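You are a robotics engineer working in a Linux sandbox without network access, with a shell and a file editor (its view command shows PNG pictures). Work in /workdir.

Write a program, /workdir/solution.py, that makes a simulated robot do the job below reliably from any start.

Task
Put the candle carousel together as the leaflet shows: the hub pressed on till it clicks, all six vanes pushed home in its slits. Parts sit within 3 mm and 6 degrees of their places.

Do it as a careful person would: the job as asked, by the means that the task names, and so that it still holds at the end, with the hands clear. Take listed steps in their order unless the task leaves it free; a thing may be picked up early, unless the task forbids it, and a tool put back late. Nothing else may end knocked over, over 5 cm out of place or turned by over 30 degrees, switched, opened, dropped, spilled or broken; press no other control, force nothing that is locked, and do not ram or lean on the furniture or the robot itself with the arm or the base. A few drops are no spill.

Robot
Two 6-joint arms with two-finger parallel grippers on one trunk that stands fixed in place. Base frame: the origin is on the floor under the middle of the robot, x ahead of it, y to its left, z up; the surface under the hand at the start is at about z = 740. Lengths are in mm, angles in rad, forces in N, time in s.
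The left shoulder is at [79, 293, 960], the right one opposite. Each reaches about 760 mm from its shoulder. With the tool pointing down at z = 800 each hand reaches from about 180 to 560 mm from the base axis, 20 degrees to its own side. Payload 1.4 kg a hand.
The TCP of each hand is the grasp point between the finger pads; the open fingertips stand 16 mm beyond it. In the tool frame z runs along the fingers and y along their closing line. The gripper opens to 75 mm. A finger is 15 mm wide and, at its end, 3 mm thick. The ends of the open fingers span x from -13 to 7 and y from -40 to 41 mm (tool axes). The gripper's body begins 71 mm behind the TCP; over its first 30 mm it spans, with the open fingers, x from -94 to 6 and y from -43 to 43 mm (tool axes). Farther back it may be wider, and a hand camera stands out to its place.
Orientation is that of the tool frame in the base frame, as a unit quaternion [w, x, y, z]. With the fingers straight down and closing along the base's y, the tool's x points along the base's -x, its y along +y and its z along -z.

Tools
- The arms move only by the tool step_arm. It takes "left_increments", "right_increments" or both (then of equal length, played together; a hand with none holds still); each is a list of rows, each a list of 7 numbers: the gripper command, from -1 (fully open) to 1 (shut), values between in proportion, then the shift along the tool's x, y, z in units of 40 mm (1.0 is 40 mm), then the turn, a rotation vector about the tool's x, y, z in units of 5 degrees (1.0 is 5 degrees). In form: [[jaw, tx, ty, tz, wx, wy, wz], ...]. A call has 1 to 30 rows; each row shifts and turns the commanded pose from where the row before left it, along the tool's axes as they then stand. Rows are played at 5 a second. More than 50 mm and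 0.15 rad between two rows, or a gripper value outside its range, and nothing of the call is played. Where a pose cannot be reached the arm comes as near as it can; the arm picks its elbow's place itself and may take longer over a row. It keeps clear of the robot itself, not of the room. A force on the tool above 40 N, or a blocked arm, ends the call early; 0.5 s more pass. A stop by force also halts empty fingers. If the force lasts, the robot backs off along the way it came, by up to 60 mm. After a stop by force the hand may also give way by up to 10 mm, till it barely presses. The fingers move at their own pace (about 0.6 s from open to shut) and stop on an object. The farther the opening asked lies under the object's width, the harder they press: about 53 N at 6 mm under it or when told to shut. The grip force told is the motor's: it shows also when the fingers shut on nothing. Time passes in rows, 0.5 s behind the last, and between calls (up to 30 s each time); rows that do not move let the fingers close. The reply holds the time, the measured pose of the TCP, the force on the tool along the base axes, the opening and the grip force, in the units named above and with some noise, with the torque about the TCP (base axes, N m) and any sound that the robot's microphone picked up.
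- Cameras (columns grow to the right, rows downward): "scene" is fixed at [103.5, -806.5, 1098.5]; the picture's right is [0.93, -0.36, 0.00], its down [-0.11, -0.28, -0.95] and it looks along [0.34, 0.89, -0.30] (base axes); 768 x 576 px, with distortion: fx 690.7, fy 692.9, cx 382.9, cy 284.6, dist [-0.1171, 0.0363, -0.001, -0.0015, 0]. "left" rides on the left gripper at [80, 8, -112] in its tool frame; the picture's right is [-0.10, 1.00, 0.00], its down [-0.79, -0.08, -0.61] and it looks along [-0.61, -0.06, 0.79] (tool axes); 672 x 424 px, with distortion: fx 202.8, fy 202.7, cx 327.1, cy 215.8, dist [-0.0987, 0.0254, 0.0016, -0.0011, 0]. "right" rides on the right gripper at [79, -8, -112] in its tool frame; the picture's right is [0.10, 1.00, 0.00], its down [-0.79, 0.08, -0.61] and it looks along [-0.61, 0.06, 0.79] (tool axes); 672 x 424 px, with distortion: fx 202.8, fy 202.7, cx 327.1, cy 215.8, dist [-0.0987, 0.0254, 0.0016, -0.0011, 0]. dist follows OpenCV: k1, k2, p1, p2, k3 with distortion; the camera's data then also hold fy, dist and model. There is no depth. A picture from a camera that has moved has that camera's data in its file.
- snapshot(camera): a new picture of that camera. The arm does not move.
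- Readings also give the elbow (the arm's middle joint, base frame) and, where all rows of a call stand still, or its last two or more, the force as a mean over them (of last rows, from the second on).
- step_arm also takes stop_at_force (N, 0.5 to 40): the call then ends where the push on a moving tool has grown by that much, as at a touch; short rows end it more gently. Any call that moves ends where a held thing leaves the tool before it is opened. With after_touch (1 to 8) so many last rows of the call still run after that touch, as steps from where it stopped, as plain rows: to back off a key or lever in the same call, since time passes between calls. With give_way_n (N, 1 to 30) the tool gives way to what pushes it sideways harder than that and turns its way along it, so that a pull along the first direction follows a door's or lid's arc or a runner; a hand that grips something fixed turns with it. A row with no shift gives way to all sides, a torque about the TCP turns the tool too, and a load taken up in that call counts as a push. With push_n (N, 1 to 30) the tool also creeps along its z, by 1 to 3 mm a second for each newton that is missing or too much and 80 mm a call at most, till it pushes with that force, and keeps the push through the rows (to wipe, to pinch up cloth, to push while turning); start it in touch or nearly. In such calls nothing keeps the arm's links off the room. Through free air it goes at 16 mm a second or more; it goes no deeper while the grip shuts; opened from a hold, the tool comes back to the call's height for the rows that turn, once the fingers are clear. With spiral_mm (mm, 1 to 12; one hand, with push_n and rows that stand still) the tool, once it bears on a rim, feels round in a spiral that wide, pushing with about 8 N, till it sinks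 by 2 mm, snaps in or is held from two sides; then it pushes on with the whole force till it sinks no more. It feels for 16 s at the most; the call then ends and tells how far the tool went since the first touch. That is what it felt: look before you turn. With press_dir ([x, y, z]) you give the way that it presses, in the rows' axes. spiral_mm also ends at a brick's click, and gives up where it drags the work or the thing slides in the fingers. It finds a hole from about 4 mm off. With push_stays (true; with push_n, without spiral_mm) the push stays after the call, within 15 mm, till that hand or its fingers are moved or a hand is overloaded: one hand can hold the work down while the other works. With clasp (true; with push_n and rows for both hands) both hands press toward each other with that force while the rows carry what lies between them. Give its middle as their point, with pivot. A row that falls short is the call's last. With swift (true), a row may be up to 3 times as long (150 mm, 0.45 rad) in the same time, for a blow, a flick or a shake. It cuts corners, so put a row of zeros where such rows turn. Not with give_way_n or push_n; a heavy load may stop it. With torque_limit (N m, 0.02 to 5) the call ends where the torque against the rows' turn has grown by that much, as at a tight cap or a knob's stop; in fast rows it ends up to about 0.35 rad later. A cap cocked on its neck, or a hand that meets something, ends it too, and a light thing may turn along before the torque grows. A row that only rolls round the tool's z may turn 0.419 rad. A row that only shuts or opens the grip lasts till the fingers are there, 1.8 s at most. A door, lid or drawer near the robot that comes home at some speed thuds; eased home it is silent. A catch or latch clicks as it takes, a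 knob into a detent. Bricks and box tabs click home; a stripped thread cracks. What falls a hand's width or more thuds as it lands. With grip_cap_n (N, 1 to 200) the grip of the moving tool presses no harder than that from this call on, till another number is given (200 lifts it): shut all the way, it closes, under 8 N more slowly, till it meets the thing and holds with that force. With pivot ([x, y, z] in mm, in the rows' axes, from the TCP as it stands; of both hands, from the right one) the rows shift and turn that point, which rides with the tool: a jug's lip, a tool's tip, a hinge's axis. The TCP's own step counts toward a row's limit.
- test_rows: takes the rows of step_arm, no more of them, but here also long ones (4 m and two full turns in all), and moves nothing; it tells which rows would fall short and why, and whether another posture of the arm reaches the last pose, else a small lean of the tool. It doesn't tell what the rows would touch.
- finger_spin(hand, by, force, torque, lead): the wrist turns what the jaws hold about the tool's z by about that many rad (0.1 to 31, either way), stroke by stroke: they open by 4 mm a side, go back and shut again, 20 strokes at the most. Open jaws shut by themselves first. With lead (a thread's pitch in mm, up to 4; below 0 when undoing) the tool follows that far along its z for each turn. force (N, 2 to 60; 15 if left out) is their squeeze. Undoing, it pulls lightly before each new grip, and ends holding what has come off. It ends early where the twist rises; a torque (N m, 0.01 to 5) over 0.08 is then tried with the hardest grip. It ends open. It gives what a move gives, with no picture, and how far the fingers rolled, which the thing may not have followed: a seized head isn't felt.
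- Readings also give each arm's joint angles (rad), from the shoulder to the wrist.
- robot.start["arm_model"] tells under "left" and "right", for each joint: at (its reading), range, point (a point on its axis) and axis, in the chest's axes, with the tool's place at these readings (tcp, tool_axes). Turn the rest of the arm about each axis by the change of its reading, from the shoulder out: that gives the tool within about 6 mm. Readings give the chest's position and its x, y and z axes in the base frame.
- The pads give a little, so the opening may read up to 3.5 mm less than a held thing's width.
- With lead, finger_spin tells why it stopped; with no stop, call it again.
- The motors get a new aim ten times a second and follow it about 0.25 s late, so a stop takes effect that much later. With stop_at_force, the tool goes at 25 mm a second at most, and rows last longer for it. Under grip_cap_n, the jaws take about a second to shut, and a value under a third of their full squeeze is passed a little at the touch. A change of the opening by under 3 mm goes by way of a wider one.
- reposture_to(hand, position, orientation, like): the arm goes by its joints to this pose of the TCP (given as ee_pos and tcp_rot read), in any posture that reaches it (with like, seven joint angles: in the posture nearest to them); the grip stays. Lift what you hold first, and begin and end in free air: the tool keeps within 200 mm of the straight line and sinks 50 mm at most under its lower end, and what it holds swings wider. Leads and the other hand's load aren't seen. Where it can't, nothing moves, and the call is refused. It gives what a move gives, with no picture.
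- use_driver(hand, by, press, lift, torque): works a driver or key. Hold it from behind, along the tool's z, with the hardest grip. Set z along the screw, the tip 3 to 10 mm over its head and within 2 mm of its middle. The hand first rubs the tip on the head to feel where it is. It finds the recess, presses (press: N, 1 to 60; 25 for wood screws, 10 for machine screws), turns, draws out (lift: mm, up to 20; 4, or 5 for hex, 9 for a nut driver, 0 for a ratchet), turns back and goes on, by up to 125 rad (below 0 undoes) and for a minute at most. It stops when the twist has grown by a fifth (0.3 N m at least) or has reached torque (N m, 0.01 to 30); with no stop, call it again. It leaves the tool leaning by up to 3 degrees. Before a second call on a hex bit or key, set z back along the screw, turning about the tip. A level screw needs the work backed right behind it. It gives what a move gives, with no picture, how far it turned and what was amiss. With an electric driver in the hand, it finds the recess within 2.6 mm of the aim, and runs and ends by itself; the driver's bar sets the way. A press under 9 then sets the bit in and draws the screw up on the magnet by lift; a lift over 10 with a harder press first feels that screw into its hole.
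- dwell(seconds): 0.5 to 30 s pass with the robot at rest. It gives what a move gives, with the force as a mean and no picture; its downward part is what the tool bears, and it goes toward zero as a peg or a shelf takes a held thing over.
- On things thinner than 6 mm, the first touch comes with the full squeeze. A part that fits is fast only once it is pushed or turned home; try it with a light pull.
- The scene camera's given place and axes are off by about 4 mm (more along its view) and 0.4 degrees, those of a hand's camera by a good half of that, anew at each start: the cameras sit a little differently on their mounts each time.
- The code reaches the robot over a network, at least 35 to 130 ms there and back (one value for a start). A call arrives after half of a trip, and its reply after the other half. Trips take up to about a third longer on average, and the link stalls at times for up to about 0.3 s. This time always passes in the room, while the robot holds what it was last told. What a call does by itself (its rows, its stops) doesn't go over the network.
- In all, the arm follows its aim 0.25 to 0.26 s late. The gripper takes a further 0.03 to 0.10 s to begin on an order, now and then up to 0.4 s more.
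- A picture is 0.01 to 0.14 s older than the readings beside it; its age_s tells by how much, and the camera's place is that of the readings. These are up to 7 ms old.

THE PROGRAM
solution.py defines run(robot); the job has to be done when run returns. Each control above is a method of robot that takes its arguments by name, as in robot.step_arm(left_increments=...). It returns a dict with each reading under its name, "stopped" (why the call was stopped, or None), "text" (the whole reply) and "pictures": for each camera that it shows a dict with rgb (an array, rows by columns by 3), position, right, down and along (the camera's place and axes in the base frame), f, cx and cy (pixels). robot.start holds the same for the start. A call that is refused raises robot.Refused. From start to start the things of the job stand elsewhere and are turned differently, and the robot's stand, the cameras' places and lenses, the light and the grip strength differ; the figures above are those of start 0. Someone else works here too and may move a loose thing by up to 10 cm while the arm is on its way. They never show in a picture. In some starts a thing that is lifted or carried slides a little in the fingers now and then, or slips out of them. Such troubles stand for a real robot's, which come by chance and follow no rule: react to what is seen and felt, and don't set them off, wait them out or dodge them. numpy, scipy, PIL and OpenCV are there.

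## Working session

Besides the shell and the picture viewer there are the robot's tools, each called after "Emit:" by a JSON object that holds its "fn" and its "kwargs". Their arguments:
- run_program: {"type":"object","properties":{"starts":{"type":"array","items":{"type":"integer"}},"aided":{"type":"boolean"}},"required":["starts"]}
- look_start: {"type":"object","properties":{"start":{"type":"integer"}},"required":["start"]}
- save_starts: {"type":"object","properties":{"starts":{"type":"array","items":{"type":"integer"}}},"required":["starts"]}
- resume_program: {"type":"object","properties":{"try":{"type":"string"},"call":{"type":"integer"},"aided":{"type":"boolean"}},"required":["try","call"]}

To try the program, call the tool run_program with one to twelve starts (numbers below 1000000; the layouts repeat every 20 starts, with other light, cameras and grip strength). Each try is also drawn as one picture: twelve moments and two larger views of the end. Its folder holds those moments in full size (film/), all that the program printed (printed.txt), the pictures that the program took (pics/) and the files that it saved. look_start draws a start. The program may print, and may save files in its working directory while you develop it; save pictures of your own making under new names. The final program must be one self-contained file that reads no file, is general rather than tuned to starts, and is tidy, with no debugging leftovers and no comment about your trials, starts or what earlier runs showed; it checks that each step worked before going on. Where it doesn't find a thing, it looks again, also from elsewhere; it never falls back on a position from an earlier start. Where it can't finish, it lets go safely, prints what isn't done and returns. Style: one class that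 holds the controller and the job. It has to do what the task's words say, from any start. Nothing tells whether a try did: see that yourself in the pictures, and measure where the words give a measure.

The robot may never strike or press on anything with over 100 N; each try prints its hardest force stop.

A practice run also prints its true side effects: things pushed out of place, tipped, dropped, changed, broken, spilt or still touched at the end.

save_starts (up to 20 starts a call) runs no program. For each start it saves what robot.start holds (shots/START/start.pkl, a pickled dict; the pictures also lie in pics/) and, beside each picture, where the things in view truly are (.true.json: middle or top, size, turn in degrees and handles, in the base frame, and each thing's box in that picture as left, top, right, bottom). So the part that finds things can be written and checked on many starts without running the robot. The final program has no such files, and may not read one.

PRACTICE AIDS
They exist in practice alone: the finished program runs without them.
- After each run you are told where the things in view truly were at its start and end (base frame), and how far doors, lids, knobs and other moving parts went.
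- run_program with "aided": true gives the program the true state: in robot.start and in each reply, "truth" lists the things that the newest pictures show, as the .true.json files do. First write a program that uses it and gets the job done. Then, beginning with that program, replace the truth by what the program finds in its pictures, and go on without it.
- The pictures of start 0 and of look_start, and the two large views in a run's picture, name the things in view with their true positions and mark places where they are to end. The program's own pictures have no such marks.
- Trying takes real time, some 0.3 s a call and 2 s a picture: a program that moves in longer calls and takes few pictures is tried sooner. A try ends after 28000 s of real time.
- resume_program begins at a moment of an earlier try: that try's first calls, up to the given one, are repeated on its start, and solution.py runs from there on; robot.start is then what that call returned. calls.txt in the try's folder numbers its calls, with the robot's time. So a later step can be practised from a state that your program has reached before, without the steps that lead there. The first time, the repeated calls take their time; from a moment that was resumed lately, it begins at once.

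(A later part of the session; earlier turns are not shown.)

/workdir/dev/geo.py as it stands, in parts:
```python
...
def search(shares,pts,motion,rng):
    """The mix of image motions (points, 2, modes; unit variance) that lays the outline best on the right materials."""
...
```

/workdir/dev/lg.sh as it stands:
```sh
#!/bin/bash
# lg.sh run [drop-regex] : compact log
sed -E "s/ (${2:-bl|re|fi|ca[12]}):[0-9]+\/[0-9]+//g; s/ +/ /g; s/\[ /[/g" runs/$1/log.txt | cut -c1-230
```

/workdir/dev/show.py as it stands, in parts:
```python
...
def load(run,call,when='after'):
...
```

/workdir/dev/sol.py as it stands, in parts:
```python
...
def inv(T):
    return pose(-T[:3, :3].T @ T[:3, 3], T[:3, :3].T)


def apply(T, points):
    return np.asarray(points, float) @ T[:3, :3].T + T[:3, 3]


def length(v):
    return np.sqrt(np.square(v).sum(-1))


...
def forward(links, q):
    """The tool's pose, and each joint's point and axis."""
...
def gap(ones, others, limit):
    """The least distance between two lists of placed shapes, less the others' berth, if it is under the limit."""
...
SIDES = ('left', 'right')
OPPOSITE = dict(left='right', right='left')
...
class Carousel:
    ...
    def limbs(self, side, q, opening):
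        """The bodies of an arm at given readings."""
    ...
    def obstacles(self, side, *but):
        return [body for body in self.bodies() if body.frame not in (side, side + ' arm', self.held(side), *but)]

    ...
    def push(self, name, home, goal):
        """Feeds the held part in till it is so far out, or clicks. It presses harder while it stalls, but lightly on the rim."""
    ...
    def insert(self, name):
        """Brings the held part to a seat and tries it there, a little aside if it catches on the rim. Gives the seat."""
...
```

```bash
cd /workdir; cat > dev/vh.py <<'E'
# per-vane history
import re,sys,numpy as np
for run in sys.argv[1:]:
    print('==',run); cur=None; out=''
    for l in open(f'/workdir/runs/{run}/log.txt'):
        m=re.search(r'===== (pick|place|finish|squeeze|inspect|recover) ?(\w+ ?\d?)?',l)
        if m:
            if m.group(1) in('place',) or (m.group(1)=='pick' and cur and m.group(2).strip()==cur):
                print(out) if out else 0; out=''
            if m.group(1)=='place': cur=m.group(2).strip(); out=f'{l.split()[0][1:]} {cur[0]}{cur[-1]}:'
            if m.group(1)=='finish': out+=' |F'
            if m.group(1)=='squeeze': cur=None
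            continue
        if not cur or not cur.startswith('vane'):
            out=''; continue
        V=[(int(a),float(b),int(z)) for z,a,b in re.findall(r'va\[ *-?\d+ +-?\d+ +(\d+)\](-?\d+)/\d+r([\d.]+)',l)]
        ar=re.search(r'ar\[.*?\]-?\d+/(\d+)',l)
        if '  push' in l and V:
            v=min(V,key=lambda v:abs(v[0]+108)); t=l.split('push')[1].split('ar[')[0].split()
            out+=f' push[{" ".join(t[-2:])}] r{v[1]-52.5:.1f} a{ar.group(1)}'
        if 'swing' in l and V: out+=f' sw r{min(V,key=lambda v:abs(v[0]+47))[1]-52.5:.1f}'
        if 'DONE' in l and V: out+=f' => a{ar.group(1)} '+' '.join(f'{v[1]-52.5:.1f}' for v in sorted(V,key=lambda v:(v[0]+130)%360)); print(out); out=''
E
python3 dev/vh.py 016_start10{0,1,2,3,4,5,6,7,8,9} 016_start11{0,1} | cut -c1-200
```

```text
== 016_start100
293 v1: push[6.0/0.9 4.1/1.1] r5.2 a0 |F push[-2.4/1.9 -5.0/1.6] r1.1 a2 sw r0.6 => a0 0.6
335 v2: push[5.6/1.1 3.5/1.4] r6.3 a1 |F push[-3.8/0.5 -3.5/1.2] r0.3 a1 sw r0.6 => a3 0.6 0.5
381 v3: push[4.9/1.0 -0.2/2.0@2] r2.9 a3 |F push[-3.0/1.0 -7.4/1.8@2] r1.0 a3 sw r0.6 => a3 0.7 0.7 0.0
418 v4: push[5.3/1.7 3.4/2.1] r7.3 a3 |F push[-3.1/2.0 -7.2/2.8@2] r0.3 a2 sw r1.3 => a1 1.3 0.5 0.3 -0.1
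459 v5: push[7.3/0.7 3.9/0.1] r6.3 a2 |F push[-1.9/0.9 -3.6/0.6] r0.3 a1 sw r0.5 => a0 0.5 0.7 1.0 1.3 0.7
504 v6: push[5.7/2.0@2 3.7/0.7] r4.1 a0 |F push[-2.8/0.8 -3.9/1.4] r3.5 a2 => a0 2.2 0.8 1.1 1.4 0.9 0.1
== 016_start101
277 v1: push[5.4/0.8 4.3/0.6] r6.6 a0 |F push[-0.8/0.6 -5.7/0.7@2] r0.8 a2 sw r0.1 => a0 0.9
321 v2: push[6.3/1.3 4.0/1.1] r10.8 a2 |F push[-2.1/1.9 -5.4/1.2] r3.0 a2 sw r2.9 => a2 3.1 0.7
357 v3: push[5.4/0.8 3.1/0.6] r3.6 a2 |F push[-3.4/1.0 -8.3/0.7@2] r0.8 a2 sw r0.8 => a3 0.3 2.8 0.8
395 v4: push[5.4/1.2 4.2/1.3] r9.2 a3 |F push[-2.8/0.8 -4.9/0.5] r0.3 a1 sw r0.1 => a1 0.1 1.0 3.0 1.1
438 v5: push[4.5/0.7 1.4/1.2] r1.4 a1 |F push[-3.6/0.4] r0.1 a1 sw r0.9 => a0 0.1 0.8 0.8 3.5 0.8
479 v6: push[4.9/0.7 3.9/1.0] r5.8 a0 |F push[-2.0/1.3 -7.1/1.7@2] r0.4 a2 => a0 0.7 1.0 0.5 0.3 3.3 1.6
== 016_start102
253 v1: push[4.7/0.6 2.6/0.7] r2.8 a0 |F push[-0.6/1.4 -3.6/0.5] r0.7 a1 sw r0.5 => a0 0.7
289 v2: push[6.5/0.7 4.2/0.8] r6.0 a0 |F push[-3.1/1.4 -3.7/1.3] r4.7 a2 sw r4.1 => a3 4.1 1.4
331 v3: push[5.5/1.2 3.3/0.9] r4.1 a3 |F push[-3.3/0.2 -7.4/0.6@2] r2.2 a3 sw r1.3 => a2 2.0 4.1 1.0
369 v4: push[5.7/0.4 3.0/0.7] r2.9 a2 |F push[-0.7/3.3 -0.7/3.3@2] r1.9 a2
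 |F push[-6.7/0.6] r2.1 a3 sw r2.0 => a2 2.7 1.3 3.2 0.0
428 v5: push[5.8/0.6 2.5/0.5] r3.5 a2 |F push[-4.3/1.8] r0.3 a1 sw r1.3 => a0 0.6 1.4 0.6 3.6 1.4
459 v6: push[4.8/3.4 3.6/2.6] r12.1 a3 push[6.2/2.2 2.7/3.1@2] r12.0 a5 push[6.2/2.8 2.9/2.8] r12.3 a2 push[5.0/2.4 3.2/2.0] r13.1 a3 push[5.2/0.3 3.0/0.2] r4.9 a3 |F push[-4.3/0.8] r2.1 a2 => a0 3.0 
== 016_start103
252 v1: push[9.1/1.1 4.0/1.6@2] r6.1 a1 |F push[1.7/1.5 -3.5/1.3@2] r2.1 a1 sw r0.8 => a0 0.8
293 v2: push[5.0/1.1 3.7/1.6] r5.4 a1 |F push[-3.0/0.4 -3.6/0.6] r0.4 a1 sw r0.7 => a2 0.0 0.0
345 v3: push[6.6/0.6 1.2/0.9@2] r7.0 a3 |F push[-3.4/2.0 -4.3/1.3] r1.0 a2 sw r0.7 => a2 0.8 0.1 0.1
387 v4: push[4.5/1.7 5.5/0.5] r6.0 a2 |F push[-3.4/1.1 -4.4/0.6] r5.4 a3 sw r5.6 => a3 5.0 0.0 0.4 0.9
430 v5: push[4.5/0.2 3.8/0.4] r4.9 a3 |F push[-4.9/1.0] r0.3 a1 sw r0.0 => a1 0.0 4.9 0.1 0.9 1.1
477 v6: push[6.0/0.9 3.4/0.4] r5.1 a1 |F push[-3.3/0.8 -7.2/1.2@2] r0.4 a2 => a0 0.7 0.5 5.5 1.2 0.5 0.5
== 016_start104
306 v1: push[5.4/0.4 2.0/0.4] r2.9 a0 |F push[-1.9/0.9 -5.0/0.9] r0.7 a2 sw r1.2 => a0 -0.2
341 v2: push[6.1/1.0 4.2/0.9] r8.9 a1 |F push[-2.3/2.2 -3.8/2.1] r7.0 a3 sw r6.2 => a3 6.2 1.0
382 v3: push[5.0/0.8 3.6/1.1] r5.4 a3 |F push[-3.1/2.0 -6.8/0.9@2] r0.4 a2 sw r-0.2 => a2 1.3 6.2 1.0
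422 v4: push[5.8/1.2 4.5/1.1] r7.7 a3 |F push[-1.0/0.7 -6.0/2.0@2] r1.6 a2 sw r0.5 => a2 0.5 0.9 5.8 1.3
474 v5: push[4.5/2.4 6.0/0.4] r5.7 a2 |F push[-2.1/1.8 -3.6/1.8] r2.6 a2 sw r0.5 => a2 0.6 0.5 0.3 1.4
521 v6: push[5.9/0.3 3.6/1.1] r4.7 a2 |F push[-2.6/0.7 -6.8/0.6@2] r0.6 a2 => a0 1.4 0.9 0.8 0.4 1.0
== 016_start105
258 v1: push[4.6/1.0 3.3/2.0] r6.7 a1 |F push[-2.6/1.1 -3.8/1.0] r0.1 a1 sw r0.5 => a0 0.5
302 v2: push[5.6/1.0 4.4/0.3] r11.8 a2 push[6.1/0.3 4.4/0.4] r13.3 a2 push[5.2/0.4 3.6/0.6] r12.1 a3 push[5.1/2.3 3.7/2.6] r12.6 a2 push[5.2/0.5 4.5/0.9] r12.4 a2 push[6.0/1.5 4.1/1.4] r5.4 a0 |F push
433 v3: push[5.5/0.8 2.4/0.3] r4.5 a1 |F push[-2.2/0.6 -5.7/0.3] r0.7 a2 sw r0.6 => a0 1.3 0.7 1.4
476 v4: push[5.5/0.6 3.5/0.6] r3.8 a1 |F push[-3.0/1.1 -4.0/1.1] r2.8 a2 sw r0.6 => a0 0.6 1.1 0.4 0.5
520 v5: push[5.5/0.9 3.6/1.0] r11.5 a3 push[6.5/1.3 3.8/1.0] r12.3 a3 push[5.2/1.5 3.9/2.0] r12.8 a3 push[6.0/1.4 4.1/1.6] r5.0 a2 |F push[0.8/0.4 -5.0/0.5@2] r-0.1 a2 sw r-0.2 => a0 1.2 1.6 1.3 -0.1 
630 v6:
637 v6: push[5.5/0.2 2.7/0.4] r2.9 a0 |F push[-3.1/0.7 -5.2/1.0] r0.7 a1 => a0 0.7 1.3 1.8 1.0 0.6 0.9
== 016_start106
299 v1: push[5.6/0.7 4.2/0.2] r5.1 a0 |F push[-2.1/0.8 -3.8/0.8] r0.7 a1 sw r0.5 => a0 0.5
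340 v2: push[5.8/0.9 3.3/0.9] r12.6 a3 push[5.9/0.5 4.3/0.5] r3.8 a2 |F push[-2.8/0.8 -4.0/0.7] r0.1 a1 sw r0.6 => a3 -0.1 0.3
393 v3: push[3.8/1.7@2 6.4/2.8] r14.0 a3 push[4.4/0.7 5.3/0.8] r4.5 a3 |F push[-3.0/1.5 -6.7/0.7@2] r3.4 a3 sw r4.1 => a3 2.7 0.7 1.6
459 v4: push[2.8/0.7@2 3.2/1.1] r2.9 a2 |F push[-3.3/1.5 -8.7/0.2@2] r0.7 a3 sw r0.5 => a2 -0.2 2.4 0.3 1.4
499 v5: push[6.0/1.0 4.1/0.4] r5.4 a3 |F push[-2.1/1.5 -3.5/0.7] r0.3 a1 sw r0.6 => a0 0.5 0.9 3.5 0.7 0.7
539 v6: push[6.0/0.9 4.0/1.1] r5.4 a1 |F push[-3.0/1.6 -3.7/1.3] r0.3 a1 => a0 0.3 0.7 0.5 3.8 1.4 1.4
== 016_start107
318 v1: push[5.1/1.6 2.4/1.6] r11.1 a3 push[7.7/1.4 4.4/1.5] r13.0 a2 push[5.3/1.6 2.6/0.8] r4.9 a1 |F push[-2.0/0.9 -3.5/0.5] r0.8 a1 sw r0.6 => a1 0.6
398 v2: push[8.0/0.8 3.9/0.1] r5.4 a1 |F push[-3.0/0.5 -4.8/1.0] r1.0 a1 sw r0.7 => a2 0.1 1.0
434 v3: push[6.1/1.9 3.4/1.5] r6.0 a3 |F push[-3.2/0.5 -5.1/0.3] r4.5 a2 sw r4.1 => a3 4.1 0.3 0.6
473 v4: push[5.1/1.1 3.5/0.8] r6.6 a3 |F push[-0.7/0.3 -6.4/0.8@2] r1.0 a1 sw r-0.1 => a1 0.8 3.9 0.1 0.1
517 v5: push[5.7/1.2 4.1/1.3] r11.1 a3 push[6.9/2.6 2.6/2.1@2] r11.2 a3 |F push[-2.6/2.8 -7.4/3.4@2] r0.8 a2 sw r-0.1 => a1 0.7 1.3 3.6 0.8 1.3
576 v6: push[5.5/2.5 2.4/2.7] r12.5 a3 push[6.7/0.9 3.8/1.0] r7.5 a1 |F push[-1.5/0.9 -3.9/0.5] r2.5 a2 => a0 3.0 0.8 0.7 4.7 0.8 0.7
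== 016_start108
297 v1: push[6.6/1.3 3.5/1.3] r10.7 a2 push[4.5/0.2 3.1/0.1] r13.1 a2 push[7.7/1.4 3.9/0.6] r14.0 a3 push[5.2/0.3 4.0/0.6] r9.8 a4 |F push[-3.8/1.3] r2.0 a3 sw r1.3 => a0 1.2
385 v2: push[5.9/0.7 3.0/0.7] r5.0 a0 |F push[-2.9/0.1 -5.5/0.9] r0.1 a2 sw r0.6 => a3 0.7 1.6
431 v3: push[5.6/1.0 3.1/1.0] r4.1 a3 |F push[-1.8/1.8 -4.1/1.8] r0.6 a1 sw r0.6 => a3 0.7 0.3 1.6
473 v4: push[6.5/1.1 3.3/1.1] r2.9 a2 |F push[-3.0/1.5 -3.9/1.9] r0.3 a1 sw r1.3 => a1 0.7 1.0 0.4 1.7
505 v5: push[5.6/0.3 2.8/0.4] r5.1 a1 |F push[-2.4/0.6 -4.1/0.2] r0.1 a1 sw r0.6 => a0 1.3 0.5 0.6 0.7 1.4
541 v6: push[7.6/1.0 4.4/0.8] r4.1 a0 |F push[-2.7/1.0 -5.5/1.9] r0.0 a2 => a0 0.0 1.4 1.3 0.6 0.8 1.3
== 016_start109
259 v1: push[4.6/0.4 2.9/1.0] r5.2 a0 |F push[-3.4/0.7 -7.6/0.9@2] r0.3 a2 sw r0.5 => a0 1.2
303 v2: push[6.4/0.2 4.1/0.3] r5.5 a1 |F push[-0.9/0.3 -4.0/0.7] r1.4 a1 sw r0.5 => a3 0.5 0.1
344 v3: push[4.6/0.3 1.5/1.0] r2.1 a3 |F push[-2.8/0.6 -4.9/0.7] r1.1 a1 sw r0.5 => a2 0.5 -0.1 0.7
375 v4: push[2.9/0.4@2 3.7/1.1] r13.7 a4 push[6.5/0.9 3.6/0.8] r3.8 a2 |F push[-2.2/1.2 -5.3/0.7] r0.0 a1 sw r0.5 => a1 0.5 0.5 0.3 0.7
429 v5: push[7.1/0.7 4.2/0.6] r5.4 a0 |F push[-2.3/1.5 -4.8/1.2] r1.3 a1 sw r0.5 => a0 -0.2 0.1 1.0 1.3 1.6
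469 v6: push[5.0/0.4 3.7/0.5] r6.0 a0 |F push[-3.4/0.2 -4.2/0.7] r0.0 a1 => a0 0.6 0.8 1.1 1.4 0.9 0.1
== 016_start110
250 v1: push[4.7/1.1 2.9/1.1] r10.7 a2 |F push[-1.2/0.6 -3.6/1.0] r6.7 a3 sw r1.5 => a0 1.1
283 v2: push[8.0/0.5 1.3/0.9@2] r9.7 a3 |F push[-5.0/1.5@2 -3.3/0.3] r7.1 a4 sw r6.1 => a2 6.7 1.5
 |F push[-3.3/0.6 -5.0/0.5] r0.2 a2 sw r0.7 => a2 0.3 1.0
345 v3: push[5.2/0.6 3.1/0.9] r3.8 a3 |F push[-2.4/0.5 -6.1/0.9@2] r1.0 a2 sw r0.0 => a2 0.1 0.8 1.7
383 v4: push[4.8/0.8 3.1/1.3] r4.9 a3 |F push[-3.1/0.6 -6.6/0.6@2] r2.5 a3 sw r2.9 => a3 1.7 -0.3 1.2 2.1
420 v5: push[5.8/1.3 3.6/1.7] r6.6 a3 |F push[-4.7/0.6] r1.6 a2 sw r0.7 => a0 0.8 2.1 1.0 1.5 2.2
460 v6: push[5.9/1.0 3.1/0.7] r4.4 a0 |F push[-2.3/0.9 -3.9/0.8] r0.6 a1 => a0 1.0 1.1 1.8 0.8 1.1 2.8
== 016_start111
310 v1: push[5.1/0.9 2.9/1.2] r5.5 a0 |F push[-1.2/1.9 -5.5/1.7@2] r1.5 a2 sw r0.5 => a1 1.2
348 v2: push[7.2/1.4 4.2/1.8] r4.3 a0 |F push[-0.4/1.4 -3.5/1.0] r0.7 a1 sw r1.3 => a2 0.5 0.1
383 v3: push[4.5/1.1 3.6/1.0] r5.7 a2 |F push[-2.7/2.2 -3.7/2.0] r5.1 a2 sw r4.1 => a3 4.1 0.7 1.1
422 v4: push[6.8/0.4 4.0/0.1] r8.1 a3 |F push[-2.4/0.4 -4.8/1.0] r0.1 a1 sw r0.5 => a2 1.2 3.6 0.0 0.6
462 v5: push[4.6/1.8 2.1/1.2] r2.6 a2 |F push[-4.5/0.9] r1.0 a1 sw r0.5 => a0 1.2 0.7 4.7 0.7 0.7
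501 v6: push[6.5/0.5 2.9/0.5] r10.7 a2 |F push[-1.3/0.7 -4.6/1.6@2] r10.7 a4 => a0 8.4 1.6 0.7 4.7 0.8 1.6
```

```bash
cd /workdir; cat > /tmp/sc.py <<'E'
import sys,pickle,glob,re; sys.path.insert(0,'/workdir/dev')
from sol import *; import show
np.set_printoptions(precision=1,suppress=True,linewidth=200)
names=['finger','thumb','palm','lens','wrist','forearm','upper']
def raw_limbs(c,side,q,op):
    m=c.mean.copy(); c.mean[:]=0; L=c.limbs(side,q,op); c.mean=m
    for b in L: b.berth=0
    return L
def pairs(A,B,lim=70):
    r=[(gap([a],[b],lim),names[i],names[j]) for i,a in enumerate(A) for j,b in enumerate(B)]
    return ' '.join(f'{a}-{b}:{g:.0f}' for g,a,b in sorted(r)[:4] if g<lim)
if __name__=='__main__':
  for run in ['016_start102','016_start104','016_start105','013_start0']:
    rec=pickle.load(open(f'runs/{run}/rec.pkl','rb')); log=open(f'runs/{run}/log.txt').read()
    calls=[int(x) for x in re.findall(r'\[(\d+) t\d+\] +NOTE.*out of reach',log)][:4]
    if run.startswith('013'): calls=[rec[-1]['call'],rec[-2]['call']]
    for k in calls:
        ck=[f for f in sorted(glob.glob(f'runs/{run}/ck_*.pkl')) if int(f.split('ck_')[1][:4])>=k][0]; c=show.ck(ck)
        i=next(i for i,r in enumerate(rec) if r['call']>=k); r=rec[i]; o=next(x for x in rec[i::-1] if x['side']!=r['side'])
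        s,t=r['side'],o['side']; op=c.now[s+'_opening'],c.now[t+'_opening']
        print(run,k,s,'open',np.round(op))
        print('   read',pairs(raw_limbs(c,s,r['q'],op[0]),raw_limbs(c,t,o['q'],op[1])))
        print('   cmd ',pairs(raw_limbs(c,s,r['q'],op[0]),raw_limbs(c,t,o['cmd'],op[1])))
        A,B=c.limbs(s,r['q'],op[0]),c.limbs(t,o['q'],op[1])
        for b in B: b.berth=0
        print('   true',pairs(A,B))
E
python3 /tmp/sc.py
```

```text
016_start102 385 right open [44. 75.]
   read wrist-thumb:22 wrist-palm:31 palm-thumb:40 thumb-thumb:50
   cmd  wrist-thumb:22 wrist-palm:31 palm-thumb:40 thumb-thumb:50
   true wrist-thumb:38 wrist-palm:41 finger-thumb:42 palm-thumb:42
016_start102 625 right open [0. 0.]
   read wrist-forearm:42 wrist-upper:42 palm-forearm:63
   cmd  wrist-upper:40 wrist-forearm:44 palm-forearm:62
   true wrist-upper:45 wrist-forearm:55 palm-forearm:67
016_start102 627 left open [75.  0.]
   read thumb-wrist:23 palm-wrist:33 thumb-palm:38 thumb-thumb:47
   cmd  thumb-wrist:23 palm-wrist:33 thumb-palm:38 thumb-thumb:47
   true thumb-wrist:35 thumb-palm:37 palm-wrist:42 thumb-thumb:45
016_start102 628 left open [75.  0.]
   read thumb-wrist:23 palm-wrist:33 thumb-palm:38 thumb-thumb:47
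   cmd  thumb-wrist:23 palm-wrist:33 thumb-palm:38 thumb-thumb:47
   true thumb-wrist:35 thumb-palm:37 palm-wrist:42 thumb-thumb:45
016_start104 664 right open [0. 0.]
   read wrist-upper:45 wrist-forearm:49 palm-forearm:64 thumb-forearm:67
   cmd  wrist-upper:46 wrist-forearm:50 palm-forearm:66 thumb-forearm:68
   true wrist-upper:44 wrist-forearm:50 palm-forearm:56 thumb-forearm:60
016_start105 631 right open [31. 75.]
   read wrist-palm:31 wrist-thumb:31 palm-thumb:35 palm-palm:52
   cmd  wrist-thumb:31 wrist-palm:32 palm-thumb:36 palm-palm:52
   true wrist-thumb:37 wrist-palm:38 palm-thumb:40 palm-palm:56
013_start0 430 left open [62. 30.]
   read thumb-palm:26 palm-wrist:33 thumb-wrist:33 thumb-thumb:33
   cmd  thumb-palm:27 thumb-wrist:33 palm-wrist:33 thumb-thumb:34
   true thumb-palm:27 thumb-thumb:31 thumb-wrist:39 palm-wrist:39
013_start0 429 right open [30. 62.]
   read palm-thumb:34 wrist-palm:42 palm-palm:42 wrist-thumb:43
   cmd  palm-thumb:35 palm-palm:43 wrist-palm:43 wrist-thumb:43
   true palm-thumb:34 wrist-palm:43 palm-palm:44 thumb-thumb:44
```

```bash
cd /workdir; cat > /tmp/sc2.py <<'E'
import sys,pickle,glob,re; sys.path.insert(0,'/workdir/dev'); sys.path.insert(0,'/tmp')
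from sol import *; import show; from sc import raw_limbs,names
np.set_printoptions(precision=0,suppress=True,linewidth=200)
def skel(c,s,q):
    T,p,a=forward(c.arms[s].links,q); P=np.vstack([p[1:],apply(T,[[-44,0,-80],[0,0,0]])])
    return P
def segd(A,B):
    a=np.linspace(A[:-1],A[1:],25,axis=1); b=np.linspace(B[:-1],B[1:],25,axis=1)
    return length(a[:,None,:,None]-b[None,:,None,:]).min((2,3))
c=show.ck(sorted(glob.glob('runs/016_start102/ck_*.pkl'))[0])
L=c.arms['left'].links; print(apply(inv(L.tool),L.points)); print(L.axes@L.tool[:3,:3]); 
print(c.now.keys())
ev=[];ok=[]
for run in sorted(glob.glob('runs/016_*'))+['runs/013_start0','runs/015_start0']:
    rec=pickle.load(open(f'{run}/rec.pkl','rb')); log=open(f'{run}/log.txt').read()
    calls=[int(x) for x in re.findall(r'\[(\d+) t\d+\] +NOTE.*out of reach',log)]
    if '013' in run: calls=[430]
    c=show.ck(sorted(glob.glob(f'{run}/ck_*.pkl'))[0]); cur={}
    prev=-1
    for r in rec:
        s=r['side']; t=OPPOSITE[s]; bad=any(prev<k<=r['call'] for k in calls); prev=r['call']
        if t in cur:
            B=skel(c,t,cur[t])
            if bad:
                if not any(e[0]==run and abs(e[1]-r['call'])<20 and e[2]==s for e in ev): ev.append((run,r['call'],s,segd(skel(c,s,r['q']),B),r['q'],cur[t]))
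            else:
                for q in r['path'][::-3]: ok.append((run,r['call'],s,segd(skel(c,s,q),B),q,cur[t]))
        cur[s]=r['q']
D=np.array([o[3] for o in ok]); m=np.minimum(D.min(0),D.min(0).T); print('ok min\n',m)
for e in ev:
    d=e[3]; print(e[:3],[(i,j,round(d[i,j]),round(m[i,j])) for i,j in zip(*np.nonzero(d<m+4))])
pickle.dump((ev,ok),open('/tmp/sc.pkl','wb'))
E
python3 /tmp/sc2.py
```

```text
[[ 287.  109.   41.]
 [ 268.  102.   -0.]
 [ 196.   77. -253.]
 [ -44.   -1. -240.]
 [ -82.  -12. -166.]
 [ -44.    0. -131.]]
[[ 0.  0.  1.]
 [-0.  1. -0.]
 [-0.  1. -0.]
 [-0.  1. -0.]
 [-1. -0. -0.]
 [ 0.  0. -1.]]
dict_keys(['stopped', 'text', 'time_s', 'left_ee_pos', 'left_tcp_rot', 'left_contact_force', 'left_wrist_torque', 'left_opening', 'left_grip_force', 'left_joint angles', 'left_elbow', 'right_ee_pos', 'right_tcp_rot', 'right_contact_force', 'right_wrist_torque', 'right_opening', 'right_grip_force', 'right_joint angles', 'right_elbow', 'chest position', 'chest axes', 'truth', 'arm_model', 'pictures'])
ok min
 [[361. 162. 131. 131. 142. 130.]
 [162. 114. 107. 114. 124. 103.]
 [131. 107. 122. 112. 112.  94.]
 [131. 114. 112. 112. 112.  97.]
 [142. 124. 112. 112. 127. 103.]
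 [130. 103.  94.  97. 103.  66.]]
('runs/016_start102', 385, 'right') []
('runs/016_start102', 625, 'right') []
('runs/016_start102', 627, 'left') []
('runs/016_start104', 664, 'right') []
('runs/016_start105', 631, 'right') []
('runs/013_start0', 430, 'left') []
```

```bash
cd /workdir; cat > /tmp/sc3.py <<'E'
import sys,pickle,glob,re; sys.path.insert(0,'/workdir/dev'); sys.path.insert(0,'/tmp')
from sol import *; import show; from sc import raw_limbs,names
np.set_printoptions(precision=0,suppress=True,linewidth=200)
ev,ok=pickle.load(open('/tmp/sc.pkl','rb'))
c=show.ck(sorted(glob.glob('runs/016_start102/ck_*.pkl'))[0])
def G(e,op=(30,75)):
    s=e[2];A=raw_limbs(c,s,e[4],op[0]);B=raw_limbs(c,OPPOSITE[s],e[5],op[1])
    return np.array([[gap([a],[b],90) for b in B] for a in A])
for e in ev: print(e[:3]); print(e[3])
near=[o for o in ok if o[3].min()<135]; print(len(ok),len(near))
E
python3 /tmp/sc3.py; grep -n -B3 -A3 "TROUBLE the left arm" runs/016_start102/log.txt | head -20 | cut -c1-200
```

```text
('runs/016_start102', 385, 'right')
[[500. 436. 435. 438. 438. 440.]
 [394. 245. 214. 204. 194. 194.]
 [375. 225. 183. 154. 131. 128.]
 [375. 225. 183. 154. 131. 128.]
 [380. 263. 228. 194. 169. 147.]
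 [394. 295. 259. 218. 185. 147.]]
('runs/016_start102', 625, 'right')
[[434. 434. 519. 525. 507. 507.]
 [209. 202. 283. 312. 311. 312.]
 [155. 140. 233. 247. 246. 248.]
 [155. 140. 233. 247. 246. 248.]
 [181. 174. 266. 251. 238. 238.]
 [190. 183. 272. 251. 236. 225.]]
('runs/016_start102', 627, 'left')
[[472. 347. 333. 333. 328. 328.]
 [424. 205. 203. 212. 258. 294.]
 [424. 179. 162. 162. 212. 244.]
 [421. 176. 140. 140. 185. 209.]
 [421. 177. 127. 127. 165. 179.]
 [429. 186. 127. 127. 151. 151.]]
('runs/016_start104', 664, 'right')
[[423. 423. 503. 521. 518. 518.]
 [222. 211. 278. 330. 330. 348.]
 [161. 139. 221. 261. 261. 279.]
 [161. 139. 221. 261. 261. 277.]
 [176. 164. 248. 251. 251. 254.]
 [179. 166. 249. 251. 248. 244.]]
('runs/016_start105', 631, 'right')
[[437. 416. 432. 433. 433. 439.]
 [342. 221. 205. 198. 198. 203.]
 [341. 215. 174. 154. 140. 140.]
 [348. 218. 174. 154. 140. 140.]
 [364. 264. 221. 194. 171. 166.]
 [391. 299. 247. 215. 182. 166.]]
('runs/013_start0', 430, 'left')
[[468. 319. 310. 310. 342. 368.]
 [448. 251. 228. 228. 278. 306.]
 [463. 244. 197. 197. 241. 256.]
 [459. 218. 162. 162. 203. 217.]
 [456. 206. 135. 135. 167. 173.]
 [456. 206. 132. 132. 134. 134.]]
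12844 1241
367-[625 t996] ===== recover real 2123
368-[625 t996]   RECOVER ba[429 68 758]-79/0 sp[429 68 835]117/0 ar[429 68 824]-79/0 fi[390 265 773]-96/0 ca[367 55 794]161/0 ca[492 80 794]121/0 va[376 72 920]175/35r53.2 va[482 65 920]-4/35r53.1 va[
369-[627 t1003]    NOTE  ['left hand out of reach, approached as far as the arm can: row 3 (row 3: the arm would meet the other arm; short by 7.0 mm and 0.017 rad)']
370:[627 t1004]   TROUBLE the left arm was stopped: out of reach
371-[627 t1004] ===== recover real 2137
372-[627 t1004]   RECOVER ba[429 68 758]-79/0 sp[433 69 835]112/3 ar[432 68 824]-79/3 fi[390 265 773]-96/0 ca[367 55 794]161/0 ca[492 80 794]121/0 va[385 78 922]170/36r53.8 va[490 60 917]-11/35r52.8 v
373-[628 t1004]    NOTE  ['left hand out of reach, approached as far as the arm can: row 1 (row 1: the arm would meet the other arm; short by 4.0 mm and 0.0 rad)']
374:[628 t1005]   TROUBLE the left arm was stopped: out of reach
375-[628 t1005] ===== recover real 2138
376-[628 t1005]   RECOVER ba[429 68 758]-79/0 sp[433 69 835]112/3 ar[432 68 824]-79/3 fi[390 265 773]-96/0 ca[367 55 794]161/0 ca[492 80 794]121/0 va[385 78 922]170/36r53.8 va[490 60 917]-11/35r52.8 v
377-[629 t1005]    NOTE  ['left hand out of reach, approached as far as the arm can: row 1 (row 1: the arm would meet the other arm; short by 4.0 mm and 0.0 rad)']
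378:[629 t1006]   TROUBLE the left arm was stopped: out of reach
379-[629 t1006] ===== recover real 2139
380-[629 t1006]   RECOVER ba[429 68 758]-79/0 sp[433 69 835]112/3 ar[432 68 824]-79/3 fi[390 265 773]-96/0 ca[367 55 794]161/0 ca[492 80 794]121/0 va[385 78 922]170/36r53.8 va[490 60 917]-11/35r52.8 v
381-[630 t1006]    NOTE  ['left hand out of reach, approached as far as the arm can: row 1 (row 1: the arm would meet the other arm; short by 4.0 mm and 0.0 rad)']
382:[630 t1007]   TROUBLE the left arm was stopped: out of reach
383-[630 t1007] ===== recover real 2140
384-[630 t1007]   RECOVER ba[429 68 758]-79/0 sp[433 69 835]112/3 ar[432 68 824]-79/3 fi[390 265 773]-96/0 ca[367 55 794]161/0 ca[492 80 794]121/0 va[385 78 922]170/36r53.8 va[490 60 917]-11/35r52.8 v
385-[631 t1007]    NOTE  ['left hand out of reach, approached as far as the arm can: row 1 (row 1: the arm would meet the other arm; short by 4.0 mm and 0.0 rad)']
386:[631 t1008]   TROUBLE the left arm was stopped: out of reach
```

```bash
cd /workdir; python3 - <<'E'
import pickle,glob,sys
sys.path.insert(0,'dev')
for s in (101,108,111,100,105):
    last=None; out=[]
    for f in sorted(glob.glob(f'runs/016_start{s}/lk_*.pkl')):
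        d=pickle.load(open(f,'rb')); T={t['name'].split()[-1]:t for t in d['truth']}
        if 'base' in T and 'arch' in T:
            k=(tuple(int(x) for x in T['base']['centre'][:2]),int(T['base']['yaw']))
            if k!=last: out.append(f"{f[-8:-4]}:{k}"); last=k
    print(s,out)
E
bash dev/lg.sh 016_start108 'bl|re|fi|ca[12]|ba|ar|sp|va[1-6]' | grep -E "=====|after|insp v" | awk -F'[[ ]' '$2>=560' | cut -c1-200 | head -70
```

```text
101 ['0002:((466, 33), -108)', '0816:((461, 32), -108)']
108 ['0002:((402, 20), -102)', '0887:((395, 14), -95)', '1021:((396, 14), -95)', '1070:((390, -2), -96)']
111 ['0002:((384, 45), -92)', '0653:((382, 47), -89)']
100 ['0002:((414, 26), -96)']
105 ['0002:((398, 73), -129)']
[563 t906] ===== squeeze vane 1 real 1999
[585 t938] after hub[402.0, 20.0, 923.0] -171:r53.9/30 -109:r54.1/29 -50:r53.3/30 10:r52.8/29 70:r53.1/29 129:r53.9/30 ['1:1.2', '2:1.0', '3:1.0', '4:1.7', '5:0.4', '6:0.3']
[585 t938] ===== squeeze vane 1 real 2063
[608 t966] after hub[402.0, 19.0, 923.0] -170:r53.0/30 -110:r53.1/30 -50:r53.2/30 10:r53.2/29 70:r53.8/29 130:r54.6/30 ['1:-0.0', '2:1.0', '3:0.9', '4:1.6', '5:0.6', '6:0.2']
[608 t966] ===== squeeze vane 2 real 2127
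[633 t1013] after hub[401.0, 20.0, 923.0] -169:r53.2/30 -109:r52.8/30 -49:r53.1/29 11:r53.2/29 71:r53.8/29 131:r53.2/29 ['1:-0.1', '2:0.6', '3:0.7', '4:1.1', '5:0.7', '6:0.3']
[633 t1013] ===== squeeze vane 3 real 2214
[656 t1052] after hub[402.0, 20.0, 923.0] -169:r53.2/30 -109:r52.8/29 -49:r53.2/29 11:r53.2/29 71:r53.5/29 131:r53.8/30 ['1:0.0', '2:0.5', '3:0.3', '4:1.1', '5:0.8', '6:0.5']
[656 t1052] ===== squeeze vane 4 real 2288
[685 t1101] after hub[401.0, 20.0, 923.0] -170:r53.0/30 -110:r52.8/30 -50:r53.2/29 10:r53.9/29 70:r53.1/29 130:r53.2/30 ['1:0.6', '2:0.6', '3:0.4', '4:1.2', '5:0.6', '6:0.4']
[685 t1101] ===== squeeze vane 4 real 2369
[708 t1128] after hub[401.0, 20.0, 923.0] -169:r52.2/30 -109:r53.5/30 -49:r53.8/29 11:r53.2/29 71:r52.8/29 131:r53.2/30 ['1:0.8', '2:0.6', '3:0.4', '4:1.1', '5:0.6', '6:0.4']
[708 t1128] ===== squeeze vane 4 real 2428
[730 t1155] after hub[403.0, 20.0, 923.0] -170:r53.9/29 -110:r53.1/29 -50:r52.5/30 10:r53.0/29 70:r52.8/29 130:r53.2/29 ['1:1.0', '2:0.6', '3:0.4', '4:1.4', '5:0.6', '6:0.4']
[730 t1155] ===== squeeze vane 1 real 2482
[757 t1187] after hub[401.0, 20.0, 923.0] -170:r53.0/29 -110:r52.8/30 -50:r53.2/29 10:r53.9/29 70:r53.1/29 130:r52.5/30 ['1:0.7', '2:0.6', '3:0.4', '4:1.2', '5:0.6', '6:0.4']
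[757 t1187] ===== pick finial real 2541
[768 t1211] ===== place finial real 2577
[792 t1254] ===== finish finial real 2677
[800 t1264] ===== inspect real 2700
[806 t1282] insp vane 1 [-0.4 0.7 0.8 4.8 3.9 0.1]
[806 t1282] insp vane 2 [-0.3 0.3 0.8 5.2 4.1 -0.1]
[806 t1282] insp vane 3 [-0.3 0.7 0.8 4.7 3.5 0.6]
[806 t1282] insp vane 4 [-0.5 0.8 1.2 5. 4.3 -0.6]
[806 t1282] insp vane 5 [-0.4 0.4 0.7 4.7 3.9 -0.3]
[806 t1282] insp vane 6 [-0.1 0.7 1.1 4.8 3.9 1.1]
[806 t1282] ===== squeeze vane 6 real 2721
[829 t1317] after hub[401.0, 21.0, 923.0] -172:r52.8/31 -111:r53.5/30 -52:r53.4/31 8:r52.6/29 69:r52.6/29 128:r53.3/31 ['1:0.5', '2:0.6', '3:0.5', '4:1.5', '5:0.9', '6:0.6']
[829 t1317] ===== inspect real 2780
[838 t1341] insp vane 1 [-0.3 0.7 0.8 5.5 3.5 -0.1]
[838 t1341] insp vane 2 [-0.3 0.4 1. 5.7 3.8 -0.1]
[838 t1341] insp vane 3 [-0.5 0.4 0.6 4.7 3.5 0.5]
[838 t1341] insp vane 4 [-0.6 0.5 1.5 5.7 4.2 -0.7]
[838 t1341] insp vane 5 [-0.5 0.6 1. 5.7 3.9 -0.6]
[838 t1341] insp vane 6 [-0.4 0.7 1. 5.2 3.8 0.2]
[838 t1341] ===== squeeze vane 2 real 2809
[861 t1374] after hub[403.0, 21.0, 923.0] -171:r53.9/30 -111:r53.1/30 -50:r53.3/29 9:r52.8/30 69:r53.1/30 129:r52.5/30 ['1:1.0', '2:1.3', '3:0.9', '4:0.8', '5:0.8', '6:0.8']
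[861 t1374] ===== squeeze vane 2 real 2872
[884 t1402] after hub[402.0, 19.0, 923.0] -171:r52.8/30 -111:r53.1/31 -50:r53.2/30 9:r53.0/30 69:r54.1/30 129:r53.3/30 ['1:1.0', '2:0.9', '3:1.0', '4:0.7', '5:0.8', '6:0.8']
[884 t1402] ===== inspect real 2925
[896 t1430] ===== recover real 2963
[898 t1435] ===== inspect real 2970
[905 t1455] insp vane 1 [-0.4 0.7 0.6 5.9 3.4 -0.7]
[905 t1455] insp vane 2 [-0.4 0.2 0.2 6.4 3.6 1.6]
[905 t1455] insp vane 3 [-0.4 0.6 0.8 5.5 4. 1.2]
[905 t1455] insp vane 4 [-0.6 0.5 0.2 7.6 4.3 -0.5]
[905 t1455] insp vane 5 [0.1 0.5 2.4 6.6 3.8 1.6]
[905 t1455] insp vane 6 [-0. 0.7 2.6 5.3 5.1 0.1]
[905 t1455] ===== squeeze vane 5 real 2998
[927 t1490] after hub[403.0, 13.0, 923.0] -165:r53.2/27 -105:r53.6/29 -44:r53.0/32 15:r53.2/34 75:r53.6/33 136:r53.1/27 ['1:1.0', '2:0.2', '3:0.5', '4:0.4', '5:2.9', '6:1.1']
[927 t1490] ===== squeeze vane 5 real 3063
[953 t1524] after hub[403.0, 13.0, 923.0] -164:r53.8/26 -104:r53.2/30 -43:r53.8/32 17:r53.5/34 77:r53.4/33 137:r53.2/27 ['1:1.2', '2:0.6', '3:0.3', '4:0.2', '5:2.2', '6:0.9']
[953 t1524] ===== squeeze vane 5 real 3131
[976 t1554] after hub[404.0, 13.0, 923.0] -163:r53.8/26 -104:r53.2/29 -43:r53.8/32 17:r53.5/35 77:r53.2/33 138:r53.2/27 ['1:1.3', '2:0.7', '3:0.1', '4:0.0', '5:2.3', '6:1.0']
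[976 t1554] ===== squeeze vane 6 real 3189
[999 t1595] after hub[404.0, 13.0, 923.0] -165:r53.2/27 -104:r53.4/29 -45:r53.8/33 16:r53.2/35 77:r53.4/32 136:r53.1/28 ['1:1.3', '2:0.5', '3:2.5', '4:0.2', '5:2.2', '6:1.9']
[999 t1595] ===== squeeze vane 3 real 3259
[1022 t1628] after hub[404.0, 14.0, 923.0] -166:r53.9/27 -105:r52.6/27 -46:r53.0/32 15:r53.2/35 75:r53.6/33 135:r53.0/28 ['1:1.3', '2:0.9', '3:0.3', '4:0.3', '5:2.2', '6:3.3']
[1022 t1628] ===== squeeze vane 6 real 3322
[1044 t1657] after hub[404.0, 14.0, 923.0] -166:r53.9/27 -106:r53.9/28 -46:r53.0/32 14:r52.6/35 75:r52.6/32 134:r53.0/28 ['1:1.3', '2:1.1', '3:1.0', '4:0.3', '5:2.2', '6:2.4']
[1044 t1657] ===== squeeze vane 3 real 3376
[1067 t1687] after hub[403.0, 14.0, 923.0] -167:r53.6/27 -107:r53.9/28 -47:r53.8/32 13:r53.4/35 73:r53.2/33 133:r53.0/28 ['1:1.4', '2:1.3', '3:0.7', '4:0.4', '5:2.2', '6:2.4']
[1067 t1687] ===== inspect real 3431
[1079 t1719] insp vane 1 [-0.6 0.9 1.4 6.1 2.8 0.5]
[1079 t1719] insp vane 2 [-0.4 0.3 0.9 5.1 3. 1.2]
[1079 t1719] insp vane 3 [-0.6 -0.1 1.1 6.3 4. 0.1]
[1079 t1719] insp vane 4 [-1.2 0.5 1.2 7. 4.4 -1.3]
[1079 t1719] insp vane 5 [0.7 0.7 1.4 6.3 2.9 -1. ]
[1079 t1719] insp vane 6 [-1.2 0.5 0.9 5.6 3.1 0.8]
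[1080 t1726] ===== end real 3477
```

```bash
cd /workdir; bash dev/lg.sh 016_start108 'bl|re|fi|ca[12]|va[1-6]' | awk -F'[[ ]' '$2>=881 && $2<=890' | cut -c1-200; cat > /tmp/co.py <<'E'
import sys,pickle,glob,re; sys.path.insert(0,'/workdir/dev'); sys.path.insert(0,'/tmp')
from sol import *; import show
np.set_printoptions(precision=2,suppress=True,linewidth=200)
names=['finger','thumb','palm','lens','wrist','forearm','upper']
run,k0,k1=sys.argv[1],int(sys.argv[2]),int(sys.argv[3])
ck=[f for f in sorted(glob.glob(f'runs/{run}/ck_*.pkl')) if int(f.split('ck_')[1][:4])<=k0][-1]; c=show.ck(ck); print(ck)
for r in pickle.load(open(f'runs/{run}/rec.pkl','rb')):
    s=r['side']
    if k0<r['call']<=k1:
        print(r['call'],s,len(r['path']),'F',r['F'],'miss',np.degrees(r['q']-r['path'][-1]))
        O=[b for b in c.obstacles(s) if b.frame.split()[0] not in SIDES]; last=None
        for i,q in enumerate(r['path']):
            L=c.limbs(s,q,float(sys.argv[4]))
            g,n,f=min((gap([a],[b],30),names[j],b.frame) for j,a in enumerate(L) for b in O)
            if g<24: print('    ',i,n,f,round(g),L[2].T[:3,3].round(),np.degrees(q).round())
E
python3 /tmp/co.py 016_start108 884 887 0; grep -E "^88[4-8] " runs/016_start108/calls.txt
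```

```text
[881 t1399] sq l hub[401.0, 21.0, 923.0] -171:r53.0/31 -111:r52.8/30 -50:r53.2/29 9:r53.8/30 69:r53.1/30 129:r52.5/30
[882 t1402] sq r hub[402.0, 19.0, 923.0] -171:r52.8/30 -111:r53.1/31 -50:r53.2/30 9:r53.0/30 69:r54.1/30 129:r53.3/30
[883 t1402] look l ar:149/89 ba:180/87 hu:77/83 sp:163/90 | va2 [32.1 42. 179.8] true[-0.1 -0.4 -0.8] tilt35
[884 t1402] look r ar:136/75 ba:157/80 hu:79/80 sp:118/82 | va2 [31.9 42.3 179.9] true[0.2 -0.8 -0.9] tilt35
[884 t1402] after hub[402.0, 19.0, 923.0] -171:r52.8/30 -111:r53.1/31 -50:r53.2/30 9:r53.0/30 69:r54.1/30 129:r53.3/30 ['1:1.0', '2:0.9', '3:1.0', '4:0.7', '5:0.8', '6:0.8']
[884 t1402] ===== inspect real 2925
[885 t1408] travel right [272. -340.8 1031.2] head 1 lean 15 leeway 0.21
[886 t1413] travel left [375.4 59.9 1015.1] head -35 lean 25 leeway 0.51
[887 t1413] look l ar:134/38 ba:151/72 hu:63/85 sp:55/92 LOST:ar | va2 [29.5 38.6 181.2] true[3.8 -5.6 -0.2] tilt37
runs/016_start108/ck_0884_inspect.pkl
885 right 18 F [3.4, -0.5, 2.2] miss [-0.31  0.41 -0.74  0.2  -0.42 -0.7 ]
     0 finger vane 5 19 [479. -74. 923.] [ 24.  34.  75.  47.  73. -12.]
886 left 18 F [-2.8, 1.9, -2.6] miss [-0.14  0.09 -0.21 -0.02 -0.19  0.81]
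     0 thumb vane 2 16 [323. 106. 920.] [ 33.   4. 114.  48.  95.  75.]
     1 thumb vane 2 14 [324. 104. 923.] [ 33.   4. 113.  48.  95.  73.]
     2 thumb vane 2 11 [326. 102. 926.] [ 33.   5. 112.  48.  95.  70.]
     3 thumb vane 2 8 [328.  99. 931.] [ 34.   5. 111.  49.  95.  67.]
     4 finger vane 2 6 [330.  96. 937.] [ 34.   6. 109.  49.  95.  62.]
     5 finger vane 2 5 [334.  93. 944.] [ 34.   6. 107.  50.  94.  57.]
     6 finger vane 2 7 [337.  89. 951.] [ 35.   7. 104.  51.  94.  52.]
     7 finger vane 2 13 [341.  86. 958.] [ 35.   7. 102.  52.  94.  46.]
     8 finger vane 2 20 [345.  82. 966.] [36.  8. 99. 52. 93. 41.]
884 1403.1 s snapshot
885 1408.3 s step_arm
886 1412.8 s step_arm
887 1412.8 s snapshot
888 1418.8 s step_arm
```

```bash
cd /workdir; bash dev/lg.sh 016_start101 'bl|re|ca[12]|va[1-6]' | awk -F'[[ ]' '$2>=805 && $2<=851' | grep -v " sq " | cut -c1-170 | head -24; echo;  bash dev/lg.sh 016_start111 'bl|re|ca[12]|ar|ba|sp' | awk -F'[[ ]' '$2>=600 && $2<=653' | cut -c1-170 | tail -32
```

```text
[809 t1308] look r ar:159/88 ba:165/90 fi:36/90 hu:79/88 sp:156/87 | va1 [16.8 -50. 179.9] true[1.4 0.2 0.1] tilt35
[810 t1308] look l ar:153/86 ba:52/88 fi:30/92 hu:77/84 sp:98/82 | va1 [16.6 -49.9 180. ] true[1.7 0.1 -0. ] tilt35
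[810 t1308] after hub[466.0, 32.0, 923.0] -179:r53.0/29 -120:r53.7/31 -60:r53.3/31 0:r53.0/29 60:r52.8/30 120:r53.3/30 ['1:0.8', '2:0.7', '3:0.5', '4:0.6', '5:0.8', '6:0.
[810 t1308] ===== inspect real 2692
[811 t1316] travel right [269.5 -341.7 1028.9] head -2 lean 15 leeway 0.23
[812 t1316] NOTE ['heard: thud']
[815 t1324] travel left [436.2 73.3 1018.3] head -37 lean 25 leeway 0.40
[816 t1324] look l ar:82/88 ba:138/85 fi:27/27 hu:67/87 sp:124/84 LOST:fi | va1 [17. -44.8 181.3] true[0.3 1. -0.3] tilt34
[816 t1324] TROUBLE the finial is not where it was
[816 t1324] ===== recover real 2714
[816 t1324] RECOVER ba[461 32 758]-108/0 sp[464 31 835]124/3 ar[464 31 824]-108/3 fi[583 -25 749]90/90 ca[400 52 794]137/0 ca[522 13 794]-103/0 va[414 29 921]-180/34r54.0
[817 t1329] travel left [351. 206.7 1018.3] head -16 lean 18 leeway 0.36
[818 t1329] look l ar:106/87 ba:126/88 hu:22/82 sp:107/89 | va1 [17.2 -44. 181.3] true[0.2 0.2 -0.3] tilt34
[818 t1329] ===== inspect real 2721
[819 t1332] travel left [433.1 75.2 1017.1] head -34 lean 25 leeway 0.40
[820 t1332] look l ar:83/87 ba:162/87 fi:28/36 hu:71/88 sp:126/86 LOST:fi | va1 [17.1 -44.6 181. ] true[0.3 0.8 -0. ] tilt34
[821 t1339] travel left [270.4 340.6 1031.3] head 1 lean 15 leeway 0.22
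[824 t1346] travel right [434.3 -7.6 1016.3] head 35 lean 25 leeway 0.32
[825 t1346] look r ar:92/82 ba:131/79 fi:27/34 hu:69/89 sp:114/83 LOST:re LOST:fi | va1 [17.9 -43.9 180.5] true[-0.5 0.1 0.5] tilt34
[825 t1346] TROUBLE the finial is not where it was
[825 t1346] ===== recover real 2743
[825 t1346] RECOVER ba[461 32 758]-108/0 sp[464 31 835]124/3 ar[464 31 824]-108/3 fi[583 -25 749]90/90 ca[400 52 794]137/0 ca[522 13 794]-103/0 va[414 29 921]-180/34r54.0
[826 t1350] travel left [347. 208.5 1020. ] head -16 lean 17 leeway 0.34
[827 t1350] look l ar:110/87 ba:121/89 hu:20/87 sp:113/86 | va1 [17.9 -43.5 180.6] true[-0.5 -0.3 0.4] tilt34

[622 t1004] before hub[383.0, 45.0, 923.0] -179:r53.0/30 -128:r58.5/45 -58:r53.0/29 1:r53.0/29 59:r57.3/36 121:r53.0/30
[627 t1013] travel left [434.5 154.6 921.2] head -73 lean 14 leeway 0.39
[628 t1013] look l hu:94/86 va1:51/69 va2:68/90 va3:74/93 va4:51/92 va5:17/92 va6:14/90 | va3 [51.8 -26.3 176.2] true[-0.9 1.1 -0.2] tilt35
[630 t1016] travel right [328.4 -54.8 918.5] head 19 lean 14 leeway 0.66
[631 t1016] look r hu:100/85 va1:38/90 va2:43/92 va3:28/93 va4:28/92 va5:57/89 va6:71/92 | va3 [51.9 -26.2 176.3] true[-1. 1. -0.3] tilt35
[632 t1018] sq l hub[383.0, 45.0, 923.0] -179:r53.0/30 -128:r58.5/45 -58:r53.0/29 1:r53.0/29 59:r57.3/36 121:r53.0/30
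[633 t1019] sq l hub[383.0, 45.0, 923.0] -179:r53.0/30 -128:r58.5/45 -58:r53.0/29 1:r53.0/29 59:r57.3/36 121:r53.0/30
[633 t1019] steer 2 [-0.7 0.3 0.7] 0.3deg
[634 t1019] look l hu:90/89 va1:46/64 va2:77/91 va3:73/89 va4:47/92 va5:17/87 va6:16/89 | va3 [51.7 -26.1 176.3] true[-0.8 0.9 -0.3] tilt35
[635 t1021] sq r hub[383.0, 45.0, 923.0] -179:r53.0/30 -128:r58.5/45 -58:r53.0/29 1:r53.0/29 59:r57.3/36 121:r53.0/30
[635 t1021] steer 1 [0.1 0.2 1.4] 0.5deg
[636 t1021] look r hu:101/86 va1:38/87 va2:41/88 va3:20/93 va4:23/92 va5:55/92 va6:72/93 | va3 [51.8 -26. 176.3] true[-0.9 0.8 -0.3] tilt35
[637 t1023] sq l hub[377.0, 44.0, 923.0] -129:r57.4/47 -60:r52.5/29 0:r53.0/26 57:r58.3/33 120:r53.3/30 180:r53.0/33
[638 t1025] sq r hub[375.0, 45.0, 923.0] -131:r58.0/47 -61:r53.3/28 -1:r53.0/26 56:r58.0/32 119:r53.7/31 179:r53.0/33
[639 t1026] sq l hub[374.0, 44.0, 923.0] -132:r58.6/49 -61:r53.7/29 -1:r53.0/25 56:r57.1/33 118:r52.8/30 179:r53.0/34
[640 t1027] sq r hub[374.0, 44.0, 923.0] -132:r58.6/50 -61:r53.7/29 -1:r53.0/25 56:r57.1/33 119:r52.8/30 179:r53.0/34
[641 t1028] sq l hub[374.0, 41.0, 923.0] -134:r57.0/51 -61:r53.3/30 -1:r53.0/25 56:r57.5/32 119:r52.8/29 179:r53.0/34
[642 t1029] sq r hub[374.0, 41.0, 923.0] -135:r57.0/55 -61:r53.3/30 -1:r53.0/25 57:r57.5/32 119:r52.8/29 179:r53.0/34
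[643 t1029] NOTE ['heard: thud']
[643 t1030] sq l hub[376.0, 41.0, 923.0] -166:r42.5/13 -60:r52.5/30 0:r53.0/26 56:r58.3/31 119:r53.3/29 179:r53.0/33
[644 t1032] sq r hub[376.0, 42.0, 923.0] -166:r43.4/14 -60:r53.3/30 0:r53.0/26 56:r57.5/31 119:r52.5/29 179:r53.0/33
[645 t1034] sq l hub[376.0, 45.0, 923.0] -166:r46.1/14 -61:r53.3/29 -1:r53.0/26 56:r58.0/33 119:r52.8/30 179:r53.0/34
[646 t1036] sq r hub[376.0, 45.0, 923.0] -166:r46.1/14 -61:r53.3/29 -1:r53.0/26 56:r58.0/33 119:r52.8/30 179:r53.0/34
[647 t1036] look l hu:93/86 va1:49/69 va2:72/90 va3:69/88 va4:50/92 va5:18/86 va6:13/14 | va3 [50.1 -22. 177.6] true[-0.4 0.8 0.4] tilt33
[648 t1036] look r hu:97/89 va1:44/88 va2:45/88 va3:25/92 va4:30/92 va5:59/90 va6:78/21 LOST:va6 | va3 [50.4 -21.9 177.7] true[-0.6 0.6 0.3] tilt33
[648 t1036] TROUBLE the vane 6 is not where it was
[648 t1036] ===== recover real 2302
[648 t1036] RECOVER ba[384 45 758]-92/0 sp[380 45 835]121/3 ar[381 45 824]88/2 fi[318 309 773]-124/0 ca[320 46 794]-173/0 ca[448 43 794]74/0 va[323 45 917]179/36r53.0 va[
[652 t1045] travel left [351.6 208.6 1017.7] head -16 lean 19 leeway 0.37
[653 t1045] look l hu:64/85 va1:57/90 va2:25/87 va3:45/85 va4:17/85 va5:17/91 va6:24/47 | va3 [53.5 -27.3 176. ] true[-6. 2.4 3. ] tilt35
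[653 t1045] ===== squeeze vane 4 real 2331
[653 t1045] before hub[382.0, 47.0, 923.0] -178:r53.0/29 -164:r51.0/15 -58:r52.7/29 2:r53.1/29 62:r53.7/30 122:r53.5/30
```

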